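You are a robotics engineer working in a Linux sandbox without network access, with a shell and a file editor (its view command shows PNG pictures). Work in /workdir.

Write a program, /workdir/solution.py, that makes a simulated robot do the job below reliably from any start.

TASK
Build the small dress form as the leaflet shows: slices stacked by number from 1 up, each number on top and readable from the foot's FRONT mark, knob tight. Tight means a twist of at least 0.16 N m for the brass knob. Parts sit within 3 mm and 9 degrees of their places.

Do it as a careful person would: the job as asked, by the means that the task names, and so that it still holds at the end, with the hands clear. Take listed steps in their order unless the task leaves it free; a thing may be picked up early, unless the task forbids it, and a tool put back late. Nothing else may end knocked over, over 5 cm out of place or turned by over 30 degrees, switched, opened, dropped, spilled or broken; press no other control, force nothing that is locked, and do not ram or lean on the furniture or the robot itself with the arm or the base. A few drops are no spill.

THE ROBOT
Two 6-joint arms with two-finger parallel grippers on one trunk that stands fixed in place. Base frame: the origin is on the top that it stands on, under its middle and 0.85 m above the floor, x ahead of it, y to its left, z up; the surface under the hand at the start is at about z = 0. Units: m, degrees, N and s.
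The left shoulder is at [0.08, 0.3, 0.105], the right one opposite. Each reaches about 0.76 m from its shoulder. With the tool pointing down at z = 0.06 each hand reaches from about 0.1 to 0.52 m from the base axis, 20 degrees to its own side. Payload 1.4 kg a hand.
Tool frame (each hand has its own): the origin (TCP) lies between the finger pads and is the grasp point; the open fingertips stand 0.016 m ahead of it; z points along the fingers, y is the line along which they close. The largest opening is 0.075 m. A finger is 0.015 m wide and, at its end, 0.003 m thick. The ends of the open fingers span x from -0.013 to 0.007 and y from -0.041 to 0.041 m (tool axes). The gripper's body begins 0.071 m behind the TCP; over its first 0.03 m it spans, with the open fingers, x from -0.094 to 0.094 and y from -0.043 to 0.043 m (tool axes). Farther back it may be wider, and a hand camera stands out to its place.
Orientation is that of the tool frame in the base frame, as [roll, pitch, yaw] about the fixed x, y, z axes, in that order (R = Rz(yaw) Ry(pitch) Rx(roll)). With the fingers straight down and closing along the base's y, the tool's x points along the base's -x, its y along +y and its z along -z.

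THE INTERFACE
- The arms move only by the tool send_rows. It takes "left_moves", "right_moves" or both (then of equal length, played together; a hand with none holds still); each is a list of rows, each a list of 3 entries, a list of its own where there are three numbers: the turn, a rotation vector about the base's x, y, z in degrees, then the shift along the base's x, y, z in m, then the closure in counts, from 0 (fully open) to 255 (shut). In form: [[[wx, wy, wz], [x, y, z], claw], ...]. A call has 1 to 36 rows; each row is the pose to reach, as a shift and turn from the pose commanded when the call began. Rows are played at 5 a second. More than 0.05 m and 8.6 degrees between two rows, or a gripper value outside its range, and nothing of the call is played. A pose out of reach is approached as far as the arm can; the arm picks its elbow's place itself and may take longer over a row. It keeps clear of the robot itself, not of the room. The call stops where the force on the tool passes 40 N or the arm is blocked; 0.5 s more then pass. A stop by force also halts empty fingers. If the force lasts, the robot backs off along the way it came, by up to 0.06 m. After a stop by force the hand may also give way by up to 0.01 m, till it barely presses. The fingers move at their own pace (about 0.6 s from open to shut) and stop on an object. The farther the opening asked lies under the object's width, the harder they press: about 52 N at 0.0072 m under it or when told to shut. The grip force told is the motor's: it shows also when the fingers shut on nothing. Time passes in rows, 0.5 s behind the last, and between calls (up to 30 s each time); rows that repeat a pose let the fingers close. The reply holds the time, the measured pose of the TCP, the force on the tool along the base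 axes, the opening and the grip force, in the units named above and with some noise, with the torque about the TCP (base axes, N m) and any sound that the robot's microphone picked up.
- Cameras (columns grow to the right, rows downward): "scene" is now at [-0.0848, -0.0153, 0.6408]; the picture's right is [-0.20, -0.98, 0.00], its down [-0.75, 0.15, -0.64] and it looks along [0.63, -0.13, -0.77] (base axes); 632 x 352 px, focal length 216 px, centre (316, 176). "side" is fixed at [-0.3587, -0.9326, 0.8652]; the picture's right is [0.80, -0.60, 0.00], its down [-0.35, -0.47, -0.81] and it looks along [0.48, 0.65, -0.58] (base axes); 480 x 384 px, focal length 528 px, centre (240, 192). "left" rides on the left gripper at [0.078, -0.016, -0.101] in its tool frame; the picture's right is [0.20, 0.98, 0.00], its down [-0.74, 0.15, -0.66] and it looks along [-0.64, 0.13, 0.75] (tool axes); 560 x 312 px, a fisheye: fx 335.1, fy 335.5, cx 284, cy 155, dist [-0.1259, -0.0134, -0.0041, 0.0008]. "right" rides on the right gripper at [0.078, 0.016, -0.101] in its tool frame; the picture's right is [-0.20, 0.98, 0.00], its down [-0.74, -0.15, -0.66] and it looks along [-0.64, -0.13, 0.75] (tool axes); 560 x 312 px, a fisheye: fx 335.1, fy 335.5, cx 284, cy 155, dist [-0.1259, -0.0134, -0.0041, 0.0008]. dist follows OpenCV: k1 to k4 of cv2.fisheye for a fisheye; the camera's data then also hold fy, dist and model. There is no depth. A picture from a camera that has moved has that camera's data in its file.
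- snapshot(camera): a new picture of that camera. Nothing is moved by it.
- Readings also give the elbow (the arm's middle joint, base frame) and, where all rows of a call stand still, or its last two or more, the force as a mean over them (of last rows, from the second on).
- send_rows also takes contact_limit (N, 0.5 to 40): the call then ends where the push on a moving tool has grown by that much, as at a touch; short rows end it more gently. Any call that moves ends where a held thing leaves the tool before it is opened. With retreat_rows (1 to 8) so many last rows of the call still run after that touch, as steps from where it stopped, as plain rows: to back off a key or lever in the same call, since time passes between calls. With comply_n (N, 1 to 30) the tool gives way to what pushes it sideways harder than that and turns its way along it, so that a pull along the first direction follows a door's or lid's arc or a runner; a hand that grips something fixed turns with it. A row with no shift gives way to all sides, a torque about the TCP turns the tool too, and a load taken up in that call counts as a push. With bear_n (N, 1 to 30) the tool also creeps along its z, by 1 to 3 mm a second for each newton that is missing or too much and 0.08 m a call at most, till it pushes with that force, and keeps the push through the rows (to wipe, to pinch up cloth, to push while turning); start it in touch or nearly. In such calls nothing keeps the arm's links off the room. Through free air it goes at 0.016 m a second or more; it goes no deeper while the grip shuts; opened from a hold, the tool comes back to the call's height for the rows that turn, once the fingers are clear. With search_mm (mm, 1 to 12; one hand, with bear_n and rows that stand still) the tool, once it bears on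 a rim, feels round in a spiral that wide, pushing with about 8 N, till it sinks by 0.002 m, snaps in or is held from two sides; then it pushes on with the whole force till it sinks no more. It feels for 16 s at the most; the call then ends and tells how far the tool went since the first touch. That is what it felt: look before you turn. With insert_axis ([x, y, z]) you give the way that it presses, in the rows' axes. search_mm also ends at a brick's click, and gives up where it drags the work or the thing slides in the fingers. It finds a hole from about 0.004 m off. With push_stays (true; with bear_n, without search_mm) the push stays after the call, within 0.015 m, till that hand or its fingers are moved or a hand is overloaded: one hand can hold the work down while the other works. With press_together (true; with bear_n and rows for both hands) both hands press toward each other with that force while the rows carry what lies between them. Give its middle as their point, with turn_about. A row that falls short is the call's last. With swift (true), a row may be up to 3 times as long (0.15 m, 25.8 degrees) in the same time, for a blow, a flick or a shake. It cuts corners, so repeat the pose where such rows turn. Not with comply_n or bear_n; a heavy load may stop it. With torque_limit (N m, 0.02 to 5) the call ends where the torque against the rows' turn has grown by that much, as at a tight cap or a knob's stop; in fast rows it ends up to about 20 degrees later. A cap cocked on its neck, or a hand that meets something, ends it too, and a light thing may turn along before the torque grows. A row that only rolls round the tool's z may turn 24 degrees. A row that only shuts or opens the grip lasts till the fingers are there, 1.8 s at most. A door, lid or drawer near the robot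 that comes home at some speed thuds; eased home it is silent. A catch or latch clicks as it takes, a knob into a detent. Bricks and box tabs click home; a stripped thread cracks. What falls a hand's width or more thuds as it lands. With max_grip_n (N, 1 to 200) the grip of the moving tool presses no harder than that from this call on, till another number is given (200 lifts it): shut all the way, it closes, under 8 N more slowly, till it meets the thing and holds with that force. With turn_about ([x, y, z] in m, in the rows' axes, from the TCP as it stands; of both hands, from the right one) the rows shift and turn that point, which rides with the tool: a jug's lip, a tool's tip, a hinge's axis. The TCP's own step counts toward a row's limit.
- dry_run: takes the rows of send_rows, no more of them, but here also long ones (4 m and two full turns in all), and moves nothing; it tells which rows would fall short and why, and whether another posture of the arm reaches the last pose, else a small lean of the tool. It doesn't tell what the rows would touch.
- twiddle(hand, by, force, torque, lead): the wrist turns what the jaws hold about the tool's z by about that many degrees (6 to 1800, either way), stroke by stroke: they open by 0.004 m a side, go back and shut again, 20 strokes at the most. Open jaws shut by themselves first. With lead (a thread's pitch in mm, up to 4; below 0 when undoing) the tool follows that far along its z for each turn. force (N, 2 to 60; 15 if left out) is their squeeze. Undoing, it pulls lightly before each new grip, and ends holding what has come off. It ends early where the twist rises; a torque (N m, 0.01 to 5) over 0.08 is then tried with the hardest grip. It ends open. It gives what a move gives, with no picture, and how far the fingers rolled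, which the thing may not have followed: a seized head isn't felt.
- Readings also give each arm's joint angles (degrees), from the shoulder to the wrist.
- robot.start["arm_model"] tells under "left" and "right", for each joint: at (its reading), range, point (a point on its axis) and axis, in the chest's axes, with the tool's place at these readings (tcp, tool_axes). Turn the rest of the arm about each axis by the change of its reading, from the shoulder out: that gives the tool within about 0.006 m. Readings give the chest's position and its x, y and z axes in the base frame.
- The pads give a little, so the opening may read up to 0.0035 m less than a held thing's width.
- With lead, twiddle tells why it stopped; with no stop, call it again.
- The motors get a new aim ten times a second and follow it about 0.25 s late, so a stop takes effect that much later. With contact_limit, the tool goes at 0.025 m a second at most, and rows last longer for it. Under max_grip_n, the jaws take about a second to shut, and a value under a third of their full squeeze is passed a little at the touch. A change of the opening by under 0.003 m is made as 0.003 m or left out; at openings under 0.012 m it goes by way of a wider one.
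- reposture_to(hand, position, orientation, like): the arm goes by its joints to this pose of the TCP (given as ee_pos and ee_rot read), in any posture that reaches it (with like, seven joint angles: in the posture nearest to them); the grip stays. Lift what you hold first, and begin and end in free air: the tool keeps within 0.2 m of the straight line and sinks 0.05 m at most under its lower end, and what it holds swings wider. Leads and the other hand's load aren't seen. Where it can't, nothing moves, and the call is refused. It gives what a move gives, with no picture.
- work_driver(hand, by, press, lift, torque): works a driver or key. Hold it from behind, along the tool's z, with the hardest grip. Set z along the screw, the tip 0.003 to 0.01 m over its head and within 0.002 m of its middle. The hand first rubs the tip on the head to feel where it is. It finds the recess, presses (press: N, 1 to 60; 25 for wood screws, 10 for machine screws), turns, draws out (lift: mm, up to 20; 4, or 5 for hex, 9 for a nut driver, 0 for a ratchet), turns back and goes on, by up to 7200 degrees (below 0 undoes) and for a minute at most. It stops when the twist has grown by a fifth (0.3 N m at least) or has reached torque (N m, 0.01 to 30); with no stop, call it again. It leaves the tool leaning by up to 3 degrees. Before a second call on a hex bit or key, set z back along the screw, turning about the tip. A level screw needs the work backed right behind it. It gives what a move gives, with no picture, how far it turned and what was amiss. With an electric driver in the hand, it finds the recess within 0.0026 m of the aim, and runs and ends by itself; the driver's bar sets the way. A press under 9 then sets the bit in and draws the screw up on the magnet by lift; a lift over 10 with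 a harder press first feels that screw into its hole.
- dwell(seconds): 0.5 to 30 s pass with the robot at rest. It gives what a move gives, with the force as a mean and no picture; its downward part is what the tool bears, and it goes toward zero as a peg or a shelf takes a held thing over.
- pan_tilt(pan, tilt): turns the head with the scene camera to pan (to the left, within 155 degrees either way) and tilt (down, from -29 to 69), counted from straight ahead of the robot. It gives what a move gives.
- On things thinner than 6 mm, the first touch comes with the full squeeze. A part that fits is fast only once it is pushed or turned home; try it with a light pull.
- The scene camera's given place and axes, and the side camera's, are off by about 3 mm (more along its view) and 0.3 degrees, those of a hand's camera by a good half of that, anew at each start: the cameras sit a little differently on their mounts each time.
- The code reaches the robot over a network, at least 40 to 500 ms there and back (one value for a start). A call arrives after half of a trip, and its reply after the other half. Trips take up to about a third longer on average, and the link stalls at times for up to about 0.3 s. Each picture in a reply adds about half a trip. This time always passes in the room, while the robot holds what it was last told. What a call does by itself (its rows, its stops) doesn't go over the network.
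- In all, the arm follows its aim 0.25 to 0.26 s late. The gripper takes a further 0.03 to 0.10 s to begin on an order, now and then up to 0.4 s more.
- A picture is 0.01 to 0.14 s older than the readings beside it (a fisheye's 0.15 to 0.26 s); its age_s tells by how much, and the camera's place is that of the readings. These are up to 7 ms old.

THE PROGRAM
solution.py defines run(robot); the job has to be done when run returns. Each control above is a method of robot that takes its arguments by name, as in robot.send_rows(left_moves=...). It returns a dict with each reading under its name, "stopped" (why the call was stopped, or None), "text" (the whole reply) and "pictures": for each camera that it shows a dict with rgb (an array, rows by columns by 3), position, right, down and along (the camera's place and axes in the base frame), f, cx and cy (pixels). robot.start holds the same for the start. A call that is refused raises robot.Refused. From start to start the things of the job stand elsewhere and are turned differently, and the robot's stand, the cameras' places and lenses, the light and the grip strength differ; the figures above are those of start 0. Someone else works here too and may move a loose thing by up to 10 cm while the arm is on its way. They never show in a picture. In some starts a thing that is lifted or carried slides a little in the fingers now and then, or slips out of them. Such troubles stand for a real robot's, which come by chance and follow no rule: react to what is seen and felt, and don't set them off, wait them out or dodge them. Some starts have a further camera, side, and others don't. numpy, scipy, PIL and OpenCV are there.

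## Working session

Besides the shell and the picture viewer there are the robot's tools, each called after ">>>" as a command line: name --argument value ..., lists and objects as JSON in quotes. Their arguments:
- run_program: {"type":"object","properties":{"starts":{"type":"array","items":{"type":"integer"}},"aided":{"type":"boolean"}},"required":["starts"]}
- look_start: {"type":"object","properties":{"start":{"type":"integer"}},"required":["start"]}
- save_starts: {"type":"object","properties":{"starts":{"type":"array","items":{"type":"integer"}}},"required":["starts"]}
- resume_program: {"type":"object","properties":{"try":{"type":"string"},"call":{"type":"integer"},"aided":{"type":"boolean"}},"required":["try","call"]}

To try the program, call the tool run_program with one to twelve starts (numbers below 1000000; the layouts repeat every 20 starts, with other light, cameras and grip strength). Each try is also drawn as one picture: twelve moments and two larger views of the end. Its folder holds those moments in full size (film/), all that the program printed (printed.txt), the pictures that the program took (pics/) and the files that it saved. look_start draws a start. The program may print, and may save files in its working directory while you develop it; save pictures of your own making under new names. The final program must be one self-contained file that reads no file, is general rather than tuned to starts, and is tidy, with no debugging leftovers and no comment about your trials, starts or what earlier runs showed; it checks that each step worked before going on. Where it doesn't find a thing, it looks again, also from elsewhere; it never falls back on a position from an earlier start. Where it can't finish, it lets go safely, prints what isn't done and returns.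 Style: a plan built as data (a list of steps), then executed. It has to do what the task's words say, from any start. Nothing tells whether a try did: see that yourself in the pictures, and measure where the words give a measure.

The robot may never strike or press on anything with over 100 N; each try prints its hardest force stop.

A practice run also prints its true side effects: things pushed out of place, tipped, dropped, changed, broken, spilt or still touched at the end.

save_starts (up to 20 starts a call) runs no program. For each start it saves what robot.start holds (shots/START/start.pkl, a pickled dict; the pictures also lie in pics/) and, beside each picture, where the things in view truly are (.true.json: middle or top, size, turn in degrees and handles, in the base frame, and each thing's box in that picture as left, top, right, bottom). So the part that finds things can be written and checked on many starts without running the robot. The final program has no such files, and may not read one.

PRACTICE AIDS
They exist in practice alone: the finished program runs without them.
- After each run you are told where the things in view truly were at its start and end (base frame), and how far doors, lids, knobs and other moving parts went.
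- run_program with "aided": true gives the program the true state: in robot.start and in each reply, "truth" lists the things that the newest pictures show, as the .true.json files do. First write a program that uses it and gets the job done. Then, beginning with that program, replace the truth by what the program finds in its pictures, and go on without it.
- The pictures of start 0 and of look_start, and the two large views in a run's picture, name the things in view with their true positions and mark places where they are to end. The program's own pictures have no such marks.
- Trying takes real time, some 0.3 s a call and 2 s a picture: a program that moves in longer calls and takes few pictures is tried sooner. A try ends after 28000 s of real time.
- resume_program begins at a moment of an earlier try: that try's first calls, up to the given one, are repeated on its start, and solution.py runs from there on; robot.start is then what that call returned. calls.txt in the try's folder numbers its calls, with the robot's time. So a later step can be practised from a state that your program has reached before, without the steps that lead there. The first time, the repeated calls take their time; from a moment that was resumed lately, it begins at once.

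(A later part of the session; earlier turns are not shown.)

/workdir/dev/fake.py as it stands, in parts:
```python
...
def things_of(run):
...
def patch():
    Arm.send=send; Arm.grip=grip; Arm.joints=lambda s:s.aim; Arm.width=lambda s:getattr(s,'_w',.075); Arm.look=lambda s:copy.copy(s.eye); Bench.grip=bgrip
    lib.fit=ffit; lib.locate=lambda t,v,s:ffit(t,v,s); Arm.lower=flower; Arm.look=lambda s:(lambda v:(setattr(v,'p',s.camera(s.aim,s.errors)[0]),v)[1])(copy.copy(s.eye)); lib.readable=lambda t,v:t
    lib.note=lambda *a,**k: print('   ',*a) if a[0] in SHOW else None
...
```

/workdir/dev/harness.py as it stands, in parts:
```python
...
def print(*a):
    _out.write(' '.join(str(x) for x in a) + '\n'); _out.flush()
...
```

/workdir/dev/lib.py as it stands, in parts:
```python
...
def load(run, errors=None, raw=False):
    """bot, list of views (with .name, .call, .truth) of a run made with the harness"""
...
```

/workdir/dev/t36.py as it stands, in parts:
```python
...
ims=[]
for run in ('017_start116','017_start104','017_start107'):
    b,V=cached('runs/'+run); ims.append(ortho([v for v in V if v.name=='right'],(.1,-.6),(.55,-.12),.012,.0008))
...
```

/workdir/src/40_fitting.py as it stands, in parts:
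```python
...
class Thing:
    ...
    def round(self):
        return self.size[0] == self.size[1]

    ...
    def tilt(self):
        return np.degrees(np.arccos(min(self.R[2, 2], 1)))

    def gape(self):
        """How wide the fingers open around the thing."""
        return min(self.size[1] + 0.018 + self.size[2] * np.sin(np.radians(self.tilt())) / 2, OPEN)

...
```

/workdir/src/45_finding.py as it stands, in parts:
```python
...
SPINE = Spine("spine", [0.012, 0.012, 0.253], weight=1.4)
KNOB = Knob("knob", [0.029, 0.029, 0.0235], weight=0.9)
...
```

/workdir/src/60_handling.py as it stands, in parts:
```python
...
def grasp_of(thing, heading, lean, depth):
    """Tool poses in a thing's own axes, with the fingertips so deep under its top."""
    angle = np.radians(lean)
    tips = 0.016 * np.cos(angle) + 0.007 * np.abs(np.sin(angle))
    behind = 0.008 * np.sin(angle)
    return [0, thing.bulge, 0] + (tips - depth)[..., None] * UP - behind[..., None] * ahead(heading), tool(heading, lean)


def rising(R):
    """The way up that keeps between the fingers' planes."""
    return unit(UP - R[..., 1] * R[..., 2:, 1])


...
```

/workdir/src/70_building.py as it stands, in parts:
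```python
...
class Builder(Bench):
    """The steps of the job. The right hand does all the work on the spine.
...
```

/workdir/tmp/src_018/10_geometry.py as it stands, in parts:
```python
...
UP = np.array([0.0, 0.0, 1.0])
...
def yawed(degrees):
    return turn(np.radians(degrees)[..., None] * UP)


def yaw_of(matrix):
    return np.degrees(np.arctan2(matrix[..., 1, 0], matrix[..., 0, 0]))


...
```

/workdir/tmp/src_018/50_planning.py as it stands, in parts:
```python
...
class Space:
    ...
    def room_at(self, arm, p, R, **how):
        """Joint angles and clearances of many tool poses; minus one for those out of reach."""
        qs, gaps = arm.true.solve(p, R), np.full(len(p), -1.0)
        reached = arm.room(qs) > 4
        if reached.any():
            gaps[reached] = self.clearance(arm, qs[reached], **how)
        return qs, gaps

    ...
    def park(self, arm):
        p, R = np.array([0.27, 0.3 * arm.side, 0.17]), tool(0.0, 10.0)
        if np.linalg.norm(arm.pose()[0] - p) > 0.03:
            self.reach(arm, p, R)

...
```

```bash
cd /workdir; s(){ echo "=== $1"; sed -n $2p runs/024_start$1/out.txt | cut -c1-200; }; s 118 58,100; s 118 455,500; s 13 100,175
```

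```text
=== 118
#209 check column 0.94 [-0.79  1.99  0.99]
== checkpoint 209
STEP 5 ('stack', 'hem') 499.0
#213 relook knob 0.91 [149.05  26.58  24.96] 0.0 by [-0.31 -0.31  0.76]
#213 carry hem right merit 8.0 heading -89 lean -0 roll -0 to yaw -88
#217 relook hem 0.98 [ 305.56 -348.08   14.99] 90.4 by [ 1.18 -0.5  -1.81]
#220 at hem [-0.1  -0.87  0.62]
#221 grip hem 0.0577 [ 0.89 -0.01  9.72]
#225 gauge hem 0.91 [ 0.2  -0.18 -0.98] [-0.12  0.71 -0.09]
#227    lower -4.0 behind 3.9 [-0.96 -1.95]
#229 put hem [-0.99 -1.94 -0.14]
#233 relook hem 0.90 [147.28  22.84  31.93] -87.6 by [-0.79 -1.8  -2.04]
#236 at hem [-0.69 -0.73 -0.43]
#237 grip hem 0.0577 [-0.37 -0.06  8.56]
#240 gauge hem 1.00 [-1.01 -0.09  2.27] [-0.45  0.58  0.44]
#244 miss [-0.42 -3.09  0.  ] top [-0.04 -4.34] ['1.00 0.92', '0.86 0.92'] [array([0.54, 1.39, 0.17]), array([0.02, 3.66, 1.28])]
#244 spine
#248 miss [0.29 1.33 0.  ] top [-0.56 -3.6 ] ['1.00 0.80', '0.78 0.93'] [array([0.54, 1.47, 0.28]), array([0.28, 3.64, 0.79])]
#248 spine
#249    lower 6.0 behind -1.6 [-0.84 -1.37]
#250    lower 0.0 behind 1.1 [ 0.22 -0.42]
#251    lower -6.0 behind -0.7 [-0.38 -1.8 ]
#252    lower -12.0 behind 0.5 [-0.85 -0.87]
#253    lower -47.8 behind -1.6 [-0.65 -1.63]
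#254    lower -83.6 behind -2.9 [-0.02 -2.38]
#255    lower -119.4 behind 1.0 [-0.95 -1.92]
#256    lower -155.2 behind 5.3 [ 0.07 -1.94]
#256    seat 45.1
TROUBLE #256 the hem stuck on the spine
== checkpoint 257
#260 gauge hem 0.94 [-2.72 -0.23  2.77] [-0.03 -0.82 -0.76]
#262    lower -4.0 behind 4.1 [ 0.15 -0.76]
#264 put hem [ 0.19 -0.75  0.11]
STEP 5 ('stack', 'hem') 670.4
#270 relook hem 0.94 [147.24  24.54  31.93] -88.1 by [-0.23  2.45 -0.  ]
#273 at hem [-0.18 -0.28 -0.24]
#274 grip hem 0.0577 [-0.1  -0.18  8.28]
#277 gauge hem 1.00 [-0.24 -0.18 -0.09] [-0.34  0.13 -0.15]
#281 miss [ 4.19 -4.21  0.  ] top [ 4.72 -4.95] ['0.94 0.85', '0.77 0.91'] [array([-4.93,  0.36,  0.13]), array([0.09, 2.55, 1.41])]
#281 spine
#285 miss [-6.27  4.08  0.  ] top [-1.22 -1.68] ['1.00 0.82', '0.74 0.98'] [array([0.4 , 0.11, 0.46]), array([0.34, 2.44, 1.73])]
#285 spine
#289 miss [0.15 1.13 0.  ] top [-1.23 -1.76] ['1.00 0.87', '0.81 0.93'] [array([0.43, 0.14, 0.46]), array([0.49, 1.53, 1.2 ])]
=== 118
== checkpoint 922
STEP 17 ('stack', 'slice 12') 2459.7
#927 relook knob 0.71 [150.5   29.89  23.14] -0.0 by [ 2.29  1.28 -1.69]
#927 carry slice 12 left merit 8.0 heading -90 lean 0 roll -0 to yaw -88
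#930 relook slice 12 1.00 [221.28 374.21  19.76] -90.1 by [0.55 0.2  0.02]
#933 at slice 12 [-0.91  0.65  0.57]
#934 grip slice 12 0.0406 [-0.98 -0.03  6.58]
#937 gauge slice 12 0.90 [ 0.14  0.16 -0.26] [-0.32  0.86  0.15]
#939    lower -4.0 behind 4.1 [-0.13 -0.61]
#941 put slice 12 [-0.13 -0.64  0.13]
#946 relook slice 12 0.95 [149.84  27.83  35.07] -86.8 by [-0.53 -1.41 -0.08]
#949 at slice 12 [0.31 0.32 1.51]
#950 grip slice 12 0.0406 [-0.66  1.31  6.98]
#953 gauge slice 12 0.95 [-0.06 -0.25 -0.76] [-0.21 -0.4  -0.58]
#957 miss [-0.31  2.13  0.  ] top [-2.25  3.76] ['0.86 0.95', '0.82 0.91'] [array([ 0.69, -0.68, -0.1 ]), array([0.46, 2.09, 0.84])]
#957 spine
#961 miss [ 2.24 -1.29  0.  ] top [-1.83  3.71] ['0.86 0.89', '0.74 0.95'] [array([ 0.42, -0.68, -0.21]), array([0.73, 1.91, 0.71])]
#961 spine
#965 miss [ 1.37 -0.92  0.  ] top [-1.89  3.79] ['0.81 0.86', '0.75 0.96'] [array([ 0.86, -0.25,  0.07]), array([1.07, 2.45, 0.83])]
#965 spine
#966    lower 6.0 behind 1.3 [-0.79  1.12]
#967    lower 0.0 behind -0.0 [-1.09  1.28]
#968    lower -6.0 behind 5.4 [-1.61  1.32]
#972    lower -5.0 behind 4.2 [-1.16  1.52]
#973    lower -11.0 behind 10.0 [-0.93  2.04]
#978 miss [-0.59 -2.62  0.  ] top [-2.03  3.85] ['0.90 0.92', '0.76 0.95'] [array([ 0.63, -0.55, -0.14]), array([0.35, 1.66, 0.82])]
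#978 spine
#982 miss [ 1.22 -1.92  0.  ] top [-1.82  3.57] ['0.90 0.95', '0.81 0.86'] [array([ 0.61, -0.04,  0.32]), array([0.85, 2.03, 0.66])]
#982 spine
#986 miss [ 2.5  -2.34  0.  ] top [-1.24  3.55] ['0.95 0.94', '0.79 0.95'] [array([-1.44, -0.72, -0.4 ]), array([1.01, 2.02, 1.08])]
#986 spine
#990 miss [ 0.29 -1.07  0.  ] top [-2.1   4.39] ['0.81 0.92', '0.79 0.98'] [array([ 0.55, -0.43,  0.12]), array([0.52, 2.06, 0.46])]
#990 spine
#991    lower 6.0 behind 1.5 [-0.28  1.5 ]
#992    lower 0.0 behind 0.2 [0.27 1.87]
#993    lower -6.0 behind 5.6 [-1.12  1.8 ]
#997    lower -5.0 behind 5.8 [-2.87  1.6 ]
#1002 miss [ 1.73 -5.52  0.  ] top [1.03 2.69] ['0.84 0.89', '0.79 0.93'] [array([-1.81, -0.76, -0.38]), array([0.05, 2.01, 1.05])]
#1002 spine
#1006 miss [-2.68 -1.03  0.  ] top [-2.39  4.57] ['0.90 0.83', '0.84 1.00'] [array([ 0.72, -0.32,  0.25]), array([0.74, 2.49, 0.8 ])]
#1006 spine
#1010 miss [ 1.63 -1.31  0.  ] top [-1.6   3.94] ['0.81 0.87', '0.81 0.95'] [array([ 0.46, -0.35,  0.15]), array([-0.03,  2.05,  0.79])]
#1010 spine
TROUBLE #1010 the slice 12 did not go onto the spine
== checkpoint 1011
#1014 gauge slice 12 0.68 [ 4.6   0.07 -4.76] [0.21 1.88 0.21]
=== 13
#306    lower -12.0 behind -0.7 [1.35 0.91]
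#307    lower -47.8 behind -1.8 [ 0.   -1.48]
#308    lower -83.6 behind -2.5 [-0.15 -1.4 ]
#309    lower -119.4 behind 4.3 [ 0.87 -0.96]
#310    lower -155.2 behind 2.0 [ 0.21 -0.83]
#311    lower -191.0 behind 2.8 [-0.16 -1.11]
#312    lower -199.0 behind 4.7 [ 0.36 -0.41]
#313    lower -203.0 behind 8.5 [ 0.74 -0.55]
#313    seat 0.5
#317 check hem 0.90 [0.08 2.51 2.85]
== checkpoint 317
STEP 6 ('stack', 'slice 1') 867.5
#322 relook knob 0.85 [151.7  29.9  22.2] -0.0 by [ 1.13 -0.13 -1.36]
#322 carry slice 1 left merit 8.0 heading -90 lean 0 roll -0 to yaw -90
#325 relook slice 1 0.95 [306.01 288.42  19.01] -90.4 by [ 0.39 -0.28 -1.03]
#328 at slice 1 [-0.43  0.13 -0.41]
#329 grip slice 1 0.0566 [-0.38 -0.68  5.59]
#332 gauge slice 1 1.00 [-0.67  0.46  0.06] [-0.14  0.33  0.03]
#334    lower -4.0 behind 4.4 [1.33 0.07]
#336 put slice 1 [1.37 0.02 0.42]
#341 relook slice 1 0.98 [151.29  30.63  33.23] -89.6 by [-1.78  0.71 -0.98]
#344 at slice 1 [1.55 0.07 0.02]
#345 grip slice 1 0.0568 [-2.21  1.99  6.3 ]
#348 gauge slice 1 0.42 [-3.55 -0.07  3.69] [-0.79  0.47  0.96]
#352 miss [-0.36 -1.69  0.  ] top [-0.88 -1.3 ] ['0.94 0.80', '0.68 0.87'] [array([1.53, 0.53, 3.16]), array([0.02, 1.97, 3.22])]
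#352 spine
#353    lower 6.0 behind -1.9 [0.31 0.51]
#354    lower 0.0 behind -1.0 [0.64 0.41]
#355    lower -6.0 behind -1.9 [ 0.65 -0.03]
#356    lower -12.0 behind -2.0 [0.03 0.64]
#357    lower -46.0 behind -2.5 [-0.42 -0.67]
#358    lower -80.0 behind -1.5 [ 1.1  -0.56]
#359    lower -114.0 behind -0.5 [-0.63 -0.51]
#360    lower -148.0 behind 3.6 [-0.21 -0.59]
#361    lower -182.0 behind 5.2 [ 1.05 -0.71]
#361    seat 9.2
TROUBLE #361 the slice 1 stuck on the spine
== checkpoint 362
#363 stuck [ 32.51   0.78  70.56  75.25  39.67 -48.48] [ 65.6  -19.5  146.15  -1.4   68.21 -13.21] [ 0.01 -0.01]
Traceback (most recent call last):
  File "solution.py", line 1492, in steps
    getattr(B, step[0])(*step[1:]); break
    ~~~~~~~~~~~~~~~~~~~^^^^^^^^^^^
  File "solution.py", line 1383, in stack
    raise Trouble("the %s stuck on the spine" % name)
<run_path>.Trouble: the slice 1 stuck on the spine

During handling of the above exception, another exception occurred:

Traceback (most recent call last):
  File "solution.py", line 1471, in run
    try: f(robot)
         ~^^^^^^^
  File "solution.py", line 1505, in run
    steps(b, B, i)
    ~~~~~^^^^^^^^^
  File "solution.py", line 1494, in steps
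    print('TROUBLE #%d' % COUNT[0], trouble); b.call('snapshot', camera='scene'); checkpoint(b, (B, i)); B.recover()
                                                                                                         ~~~~~~~~~^^
  File "solution.py", line 1408, in recover
    self.put(arm, arm.origin)
    ~~~~~~~~^^^^^^^^^^^^^^^^^
  File "solution.py", line 1114, in put
    self.reach(arm, *arm.holding(goal.p + RISE * UP, goal.R))
    ~~~~~~~~~~^^^^^^^^^^^^^^^^^^^^^^^^^^^^^^^^^^^^^^^^^^^^^^^
  File "solution.py", line 932, in reach
    self.travel(arm, q, settle)
    ~~~~~~~~~~~^^^^^^^^^^^^^^^^
  File "solution.py", line 926, in travel
    raise Trouble("no free path for the %s arm" % arm.name)
<run_path>.Trouble: no free path for the right arm
```

```bash
cd /workdir; cat > dev/u1.py <<'E'
from lib import *
for run in sorted(glob.glob('runs/024_*')):
    L=pickle.load(open(run+'/log.pkl','rb')); T={}
    for e in L:
        if e[0]=='call' and 'truth' in e[3]: T[e[1]]=e[3]['truth']
    out=[]
    for line in open(run+'/out.txt'):
        if ' miss [' in line:
            c=int(line.split()[0][1:]); top=np.array(line.split('top [')[1].split(']')[0].split(),float); miss=np.array(line.split('miss [')[1].split(']')[0].split(),float)
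            if np.linalg.norm(miss)>2: continue
            t={x['name']:x for x in T[max(k for k in T if k<=c)]}
            names=list(t)
            f=[x for x in t.values() if 'foot' in x['name']]; s=[x for x in t.values() if 'spine' in x['name']]
            if not f or not s: continue
            d=(np.array(s[0]['centre'])-f[0]['centre'])[:2]*1e3
            out.append(np.r_[top,d*(253-14)/(133-14+0.0)])
    if out:
        out=np.array(out); print(run,len(out),'est',out[:,:2].mean(0),'true',out[:,2:].mean(0),'diff',(out[:,:2]-out[:,2:]).mean(0),(out[:,:2]-out[:,2:]).std(0))
L=pickle.load(open('runs/024_start102/log.pkl','rb'))
for x in [e for e in L if e[0]=='call' and 'truth' in e[3]][-1][3]['truth']: print(x)
import itertools
t=[(e[1],e[2],e[3].get('time')) for e in L if e[0]=='call']
E
python dev/u1.py; tail -5 runs/024_start102/calls.txt; ls -la --time-style=full-iso runs/024_start102 | head -40 | tail -32
```

```text
runs/024_start102 24 est [ 1.75 -0.78] true [ 4.52 -0.42] diff [-2.77 -0.36] [1.69 2.27]
runs/024_start103 17 est [-1.02 -0.35] true [ 0.24 -0.24] diff [-1.26 -0.11] [0.95 1.03]
runs/024_start104 3 est [-1.59 -0.69] true [0.   0.67] diff [-1.59 -1.36] [0.77 1.34]
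runs/024_start109 12 est [-4.64  1.26] true [-3.01  4.18] diff [-1.63 -2.92] [0.85 0.94]
runs/024_start118 19 est [-0.85  0.33] true [-0.11  2.75] diff [-0.74 -2.42] [0.93 1.24]
runs/024_start13 3 est [-0.04 -1.93] true [0. 0.] diff [-0.04 -1.93] [1.17 0.71]
{'name': 'dress form foot', 'centre': [0.285, -0.02, 0.018], 'size': [0.156, 0.116, 0.036], 'yaw': -90.0, 'tilt': 0, 'foot_top_z': [0.0, 0.036]}
{'name': 'square spine', 'centre': [0.286, -0.02, 0.142], 'size': [0.012, 0.012, 0.267], 'yaw': 0.0, 'tilt': 1, 'foot_top_z': [0.008, 0.276]}
{'name': 'thick column', 'centre': [0.285, -0.02, 0.051], 'size': [0.032, 0.032, 0.03], 'yaw': 0.0, 'tilt': 0, 'foot_top_z': [0.036, 0.066]}
{'name': 'oval hem plate', 'centre': [0.286, -0.02, 0.07], 'size': [0.096, 0.059, 0.009], 'yaw': 90.0, 'tilt': 0, 'foot_top_z': [0.066, 0.075]}
{'name': 'plywood slice', 'centre': [0.287, -0.02, 0.081], 'size': [0.09, 0.058, 0.012], 'yaw': -90.0, 'tilt': 0, 'foot_top_z': [0.075, 0.087]}
{'name': 'plywood slice', 'centre': [0.288, -0.02, 0.093], 'size': [0.087, 0.056, 0.012], 'yaw': -90.0, 'tilt': 0, 'foot_top_z': [0.086, 0.099]}
{'name': 'plywood slice', 'centre': [0.288, -0.02, 0.105], 'size': [0.082, 0.054, 0.012], 'yaw': -90.0, 'tilt': 1, 'foot_top_z': [0.098, 0.111]}
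{'name': 'plywood slice', 'centre': [0.287, -0.02, 0.117], 'size': [0.075, 0.05, 0.012], 'yaw': -90.0, 'tilt': 1, 'foot_top_z': [0.11, 0.123]}
{'name': 'plywood slice', 'centre': [0.286, -0.02, 0.128], 'size': [0.069, 0.046, 0.012], 'yaw': -90.0, 'tilt': 1, 'foot_top_z': [0.122, 0.135]}
{'name': 'plywood slice', 'centre': [0.287, -0.02, 0.14], 'size': [0.062, 0.042, 0.012], 'yaw': -90.0, 'tilt': 1, 'foot_top_z': [0.134, 0.147]}
{'name': 'plywood slice', 'centre': [0.286, -0.02, 0.152], 'size': [0.065, 0.049, 0.012], 'yaw': -90.0, 'tilt': 1, 'foot_top_z': [0.146, 0.159]}
{'name': 'plywood slice', 'centre': [0.285, -0.02, 0.164], 'size': [0.072, 0.053, 0.012], 'yaw': -90.0, 'tilt': 1, 'foot_top_z': [0.158, 0.17]}
{'name': 'plywood slice', 'centre': [0.283, -0.02, 0.176], 'size': [0.078, 0.058, 0.012], 'yaw': -90.0, 'tilt': 1, 'foot_top_z': [0.17, 0.182]}
{'name': 'plywood slice', 'centre': [0.285, -0.02, 0.188], 'size': [0.08, 0.054, 0.012], 'yaw': -90.0, 'tilt': 1, 'foot_top_z': [0.182, 0.194]}
{'name': 'plywood slice', 'centre': [0.287, -0.02, 0.2], 'size': [0.086, 0.048, 0.012], 'yaw': -90.0, 'tilt': 1, 'foot_top_z': [0.194, 0.206]}
{'name': 'plywood slice', 'centre': [0.288, -0.02, 0.212], 'size': [0.094, 0.042, 0.012], 'yaw': -90.0, 'tilt': 1, 'foot_top_z': [0.206, 0.218]}
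1249 3339.6 s send_rows
1250 3339.7 s snapshot
1251 3341.3 s send_rows
1252 3341.5 s snapshot
1253 3345.5 s send_rows
drwxr-xr-x 46 agent agent    4096 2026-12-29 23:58:16.358598530 +0000 ..
-rw-r--r--  1 agent agent   28210 1970-01-01 00:00:00.000000000 +0000 calls.txt
drwxr-xr-x  2 agent agent    4096 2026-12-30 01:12:11.142760618 +0000 film
-rw-r--r--  1 agent agent 1738202 1970-01-01 00:00:00.000000000 +0000 film.png
-rw-r--r--  1 agent agent 6474732 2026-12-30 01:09:23.614754495 +0000 log.pkl
-rw-r--r--  1 agent agent   33002 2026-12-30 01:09:23.550754493 +0000 out.txt
drwxr-xr-x  2 agent agent   20480 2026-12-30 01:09:07.281960999 +0000 pics
-rw-r--r--  1 agent agent       0 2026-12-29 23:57:52.610705769 +0000 printed.txt
-rw-r--r--  1 agent agent   75718 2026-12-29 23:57:52.255360260 +0000 solution.py
-rw-r--r--  1 agent agent 2639741 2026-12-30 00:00:00.586602340 +0000 state0058.pkl
-rw-r--r--  1 agent agent 2642837 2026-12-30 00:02:04.117976508 +0000 state0116.pkl
-rw-r--r--  1 agent agent 2643097 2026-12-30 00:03:54.528911297 +0000 state0141.pkl
-rw-r--r--  1 agent agent 2643292 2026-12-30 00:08:02.593547731 +0000 state0225.pkl
-rw-r--r--  1 agent agent 2643440 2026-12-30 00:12:21.726629428 +0000 state0313.pkl
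-rw-r--r--  1 agent agent 2643461 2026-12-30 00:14:52.515610408 +0000 state0360.pkl
-rw-r--r--  1 agent agent 2643602 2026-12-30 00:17:20.349814736 +0000 state0409.pkl
-rw-r--r--  1 agent agent 2643759 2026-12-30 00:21:03.571060381 +0000 state0495.pkl
-rw-r--r--  1 agent agent 2643923 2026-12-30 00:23:38.848386956 +0000 state0544.pkl
-rw-r--r--  1 agent agent 2644077 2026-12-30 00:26:46.883024518 +0000 state0596.pkl
-rw-r--r--  1 agent agent 2644246 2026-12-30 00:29:55.157323186 +0000 state0654.pkl
-rw-r--r--  1 agent agent 2644400 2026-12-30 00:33:04.571369636 +0000 state0706.pkl
-rw-r--r--  1 agent agent 2644558 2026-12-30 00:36:26.868629289 +0000 state0762.pkl
-rw-r--r--  1 agent agent 2644720 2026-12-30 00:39:21.565447466 +0000 state0810.pkl
-rw-r--r--  1 agent agent 2644884 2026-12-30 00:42:02.461543076 +0000 state0856.pkl
-rw-r--r--  1 agent agent 2645042 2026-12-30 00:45:43.532103919 +0000 state0907.pkl
-rw-r--r--  1 agent agent 2645209 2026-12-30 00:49:38.265960988 +0000 state0960.pkl
-rw-r--r--  1 agent agent 2645363 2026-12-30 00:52:57.690718460 +0000 state1010.pkl
-rw-r--r--  1 agent agent 2645518 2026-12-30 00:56:43.547964199 +0000 state1060.pkl
-rw-r--r--  1 agent agent 2645678 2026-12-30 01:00:23.041416116 +0000 state1113.pkl
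-rw-r--r--  1 agent agent 2645835 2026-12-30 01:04:52.694744593 +0000 state1191.pkl
-rw-r--r--  1 agent agent 2645841 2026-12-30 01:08:08.142751736 +0000 state1233.pkl
-rw-r--r--  1 agent agent 2645988 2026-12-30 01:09:23.550754493 +0000 state1253.pkl
```

```bash
cd /workdir; cat dev/fake.py; cat dev/prep.py; cat dev/e20.py; cp -r src tmp/src_024
```

```text
# kinematic dry run of the plan on surveyed layouts
import prep, lib, time, traceback
from prep import *
def things_of(run):
    f='tmp/things_%s.pkl'%run
    b,V=cached('runs/'+run)
    if not os.path.exists(f):
        F=recognise([v for v in V if v.name=='left'],*SIDES['left']); F.update(recognise([v for v in V if v.name=='right'],*SIDES['right']))
        pickle.dump({k:(t.p,t.R) for k,t in F.items()},open(f,'wb'))
    D=pickle.load(open(f,'rb')); T={t.name:t.at(*D[t.name]) for t in [FOOT,KNOB]+STACK if t.name in D}
    tr=V[-1].truth[1]; T['spine']=SPINE.at(np.r_[tr['centre'][:2],.261],yawed(tr['yaw'])); T['block']=Thing('block',[.05]*3).at(np.r_[tr['centre'][:2],.05],np.eye(3))
    if 'column' not in T:
        R=turn(np.radians([0,26,0]))@yawed(25.); T['column']=STACK[0].at(V[-1].truth[2]['centre']+.015*R[:,2],R)
    return b,T
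ROWS=[0]; LOW=[1]
def send(self,commands,**k): self.command=commands[-1]; ROWS[0]+=len(commands)+4; return True
def grip(self,width,rows=3,**k):
    ROWS[0]+=7; self._w=width if width else self._want-.001; return self._w
def ffit(thing,views,spread,reaches=()):
    t=thing.changed(np.zeros(6)); t.support=.9; return t
_g=Bench.grip
def bgrip(self,arm,name): arm._want=self.things[name].size[1]; _g(self,arm,name)
def flower(s,pose,levels,lag):
    l=0 if levels[0]==-.004 else levels[-1]+.002; s.move(*pose(l)); return l
def patch():
    Arm.send=send; Arm.grip=grip; Arm.joints=lambda s:s.aim; Arm.width=lambda s:getattr(s,'_w',.075); Arm.look=lambda s:copy.copy(s.eye); Bench.grip=bgrip
    lib.fit=ffit; lib.locate=lambda t,v,s:ffit(t,v,s); Arm.lower=flower; Arm.look=lambda s:(lambda v:(setattr(v,'p',s.camera(s.aim,s.errors)[0]),v)[1])(copy.copy(s.eye)); lib.readable=lambda t,v:t
    lib.note=lambda *a,**k: print('   ',*a) if a[0] in SHOW else None
SHOW=('carry','stuck')
if __name__=='__main__':
    L=[(run,)+things_of(run) for run in sys.argv[1:]]; patch()
    for run,b,T in L:
        B=Builder(b); B.things=T; B.unknown=[]; t=time.time(); ROWS[0]=0; print(run)
        try:
            for step in PLAN[2:]: getattr(B,step[0])(*step[1:])
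        except Exception: print(step,traceback.format_exc())
        print('  cpu',time.time()-t,'sim',ROWS[0]/5)
# calibrated views of the survey runs, cached
from lib import *
def cached(run):
    b,V=load(run,raw=True); f='tmp/cal_%s.pkl'%os.path.basename(run)
    if not os.path.exists(f):
        for a in (b.left,b.right): calibrate(a,[v for v in V if v.name==a.name])
        pickle.dump(([b.left.errors,b.right.errors],[(v.p,v.R) for v in V]),open(f,'wb'))
    E,P=pickle.load(open(f,'rb')); b.left.correct(E[0]); b.right.correct(E[1])
    for v,(p,R) in zip(V,P): v.p,v.R=p,R
    return b,V
def ortho(V,lo,hi,z,res=.001):
    X,Y=np.meshgrid(np.arange(hi[0],lo[0],-res),np.arange(hi[1],lo[1],-res),indexing='ij'); P=np.dstack([X,Y,X*0+z])
    S=[];W=[]
    for v in V:
        S.append(v.sample(v.project(P))); d=v.p-P; W.append(v.sees(P)*unit(d)[...,2]**8/(d**2).sum(2))
    S=np.array(S);W=np.array(W); return ((S*W[...,None]).sum(0)/(W.sum(0)[...,None]+1e-9)).astype(np.uint8)
if __name__=='__main__':
    ims=[]
    for n in (13,10,16,7):
        b,V=cached('runs/008_start%d'%n); ims.append(ortho(V,(.12,-.52),(.5,.5),.021,.0012))
    save(grid(ims,1))
@guarded
def run(robot):
    b, (B, _) = restore(robot, '021_start13', 149); arm = B.hand; spine, foot = B.things['spine'], B.things['foot']
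    h = arm.held.size[2]; under = arm.held.bottom()
    def pose(level, swing=0): return arm.holding(spine.p + (level + h) * UP, yawed(swing) @ foot.R)
    def now(): return arm.held.moved(*arm.pose())
    def rep(tag, s):
        k = now(); r = b.reading; lag = wrap(yaw_of(k.R) - yaw_of(foot.R) - s)
        note(tag, s, (k.bottom() - spine.p) * 1e3, 'tilt %.1f lag %.1f' % (k.tilt(), lag), r['right_force'], r['right_moment'], r['right_gripper_width'], r.get('heard', '')); return lag
    B.park(b.left)
    sw = np.arange(20, -140, -10.); note('gaps', dict(zip(sw.tolist(), np.round(B.room_at(arm, *map(np.array, zip(*[pose(.005, s) for s in sw])), but=['spine'])[1] * 1e3).tolist())))
    for stroke in range(26):
        level = .005; lag = 0; arm.load = 0
        for s0 in np.arange(0, -80, -20.):
            aims = [arm.true.solve(*pose(level, s)) for s in s0 - np.arange(1, 6) * 4]
            arm.bear(aims + aims[-1:] * 5, 0 * UP, under); lag = rep('turn %d' % stroke, s0 - 20)
            if lag > 3: break
        arm.look(); b.call('snapshot', camera='scene'); truth(0); truth(1)
        if lag > 3: break
        arm.follow([arm.joints()]); arm.grip(.045)
        arm.follow([arm.true.solve(*pose(level, s)) for s in np.arange(-80, 1, 8.)], settle=True); arm.grip(0, rows=4)
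        if stroke % 4 == 3: checkpoint(b, (B, 0))
    checkpoint(b, (B, 0))
    for s in (2, 4, 6):
        arm.bear([arm.true.solve(*pose(level, s0 - 20 - s))] * 10, 0 * UP, under); rep('more', s0 - 20 - s); b.call('snapshot', camera='scene'); truth(0); truth(1)
```

```bash
cd /workdir; cat > dev/t40.py <<'E'
import fake
from fake import *
b,T=things_of('017_start116'); patch()
B=Builder(b); B.things=T; B.unknown=[]
B.things['spine']=SPINE.at(T['foot'].p+.225*UP,np.eye(3))
for n in ('column','hem','slice 1','slice 2','slice 3','slice 4'): del T[n]
B.park(b.left); B.park(b.right)
T['knob']=KNOB.at(np.array([.15,.03,.0235]),np.eye(3))
t=T['slice 5']; print(t.p,yaw_of(t.R),t.tilt())
arm=b.right
for h in (0.,180.):
  for lean in (0,15,30,42,-15,-28,-40):
    at,ax=grasp_of(t,np.array([h]),np.array([float(lean)]),.01)
    p,R=t.p+at@t.R.T,t.R@ax
    g=[B.room_at(arm,p+r*rising(R),R,floor=z,width=t.gape(),but=[t.name]) for r,z in [(0,-1),(.025,-1),(.05,-1),(0,0)]]
    put=[]
    for yaw in np.arange(-180,180,30.):
        Y=yawed(yaw); pp=np.array([.15,.03,.0355])+at@Y.T; RR=Y@ax
        put.append(min(B.room_at(arm,pp+r*rising(RR),RR,floor=z,width=t.gape(),but=[t.name])[1][0] for r,z in [(0,-1),(.025,-1),(.05,-1),(0,.0155)]))
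    print(h,lean,g[0][0][0].round(),[round(x[1][0]*1e3,1) for x in g],np.round(np.array(put)*1e3))
E
python dev/t40.py
```

```text
[ 0.2  -0.33  0.02] 0.35938071315512315 8.537736462515939e-07
0.0 0 [ -7. -15. 141.  54.  90. -10.] [np.float64(-39.0), np.float64(-34.5), np.float64(-9.5), np.float64(-39.0)] [    2. -1000. -1000. -1000. -1000.    10.    10.    -3.    10.    10.    10.     2.]
0.0 15 [-10. -34. 149.  50.  88. -12.] [np.float64(-66.4), np.float64(-59.9), np.float64(-34.9), np.float64(-66.4)] [   12. -1000. -1000. -1000. -1000.    12.    -9.   -26.    12.    12.    12.     5.]
0.0 30 [-15. -55. 158.  48.  83. -16.] [np.float64(-83.2), np.float64(-83.2), np.float64(-67.2), np.float64(-83.2)] [-1000. -1000. -1000. -1000. -1000. -1000.   -18.   -36.    13.    13.    13.    -6.]
0.0 42 [-24. -74. 163.  51.  74. -21.] [np.float64(-83.6), np.float64(-83.6), np.float64(-83.6), np.float64(-83.6)] [-1000. -1000. -1000. -1000. -1000. -1000.   -32.   -37.    13.    13.    13.    -5.]
0.0 -15 [ -6.   1. 131.  62.  92.  -8.] [np.float64(-5.2), np.float64(-4.7), np.float64(13.4), np.float64(-5.2)] [  -35. -1000. -1000. -1000. -1000.    -4.     7. -1000. -1000. -1000. -1000.   -27.]
0.0 -28 [ -5.  15. 123.  69.  93.  -7.] [np.float64(9.1), np.float64(29.1), np.float64(41.2), np.float64(9.1)] [  -64. -1000. -1000. -1000. -1000.   -37.   -14. -1000. -1000. -1000. -1000.   -49.]
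0.0 -40 [ -5.  27. 117.  76.  94.  -6.] [np.float64(-11.3), np.float64(13.4), np.float64(-1000.0), np.float64(-11.3)] [  -89. -1000. -1000. -1000. -1000.   -50. -1000. -1000. -1000. -1000. -1000. -1000.]
180.0 0 [-14. -41. 153.  68.  91. 163.] [np.float64(-1000.0), np.float64(-1000.0), np.float64(-1000.0), np.float64(-1000.0)] [   10.    -3.    10.    10.    10.     2.     2. -1000. -1000. -1000. -1000.    10.]
180.0 15 [-10. -22. 143.  73.  93. 169.] [np.float64(-1000.0), np.float64(-1000.0), np.float64(-1000.0), np.float64(-1000.0)] [   -9.   -26.    12.    12.    12.     5.    12. -1000. -1000. -1000. -1000.    12.]
180.0 30 [ -7.  -4. 134.  80.  94. 172.] [np.float64(-1000.0), np.float64(-1000.0), np.float64(-1000.0), np.float64(-1000.0)] [  -18.   -36.    13.    13.    13.    -6. -1000. -1000. -1000. -1000. -1000. -1000.]
180.0 42 [ -6.   8. 127.  86.  95. 174.] [np.float64(-1000.0), np.float64(-1000.0), np.float64(-1000.0), np.float64(-1000.0)] [  -32.   -37.    13.    13.    13.    -5. -1000. -1000. -1000. -1000. -1000. -1000.]
180.0 -15 [-26. -62. 161.  68.  84. 152.] [np.float64(-1000.0), np.float64(-1000.0), np.float64(-1000.0), np.float64(-1000.0)] [    7. -1000. -1000. -1000. -1000.   -27.   -35. -1000. -1000. -1000. -1000.    -4.]
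180.0 -28 [-57. -76. 166.  73.  68. 124.] [np.float64(-1000.0), np.float64(-1000.0), np.float64(-1000.0), np.float64(-1000.0)] [  -14. -1000. -1000. -1000. -1000.   -49.   -64. -1000. -1000. -1000. -1000.   -37.]
180.0 -40 [-112.  -56.  172.   80.   55.   61.] [np.float64(-1000.0), np.float64(-1000.0), np.float64(-1000.0), np.float64(-1000.0)] [-1000. -1000. -1000. -1000. -1000. -1000.   -89. -1000. -1000. -1000. -1000.   -50.]
```

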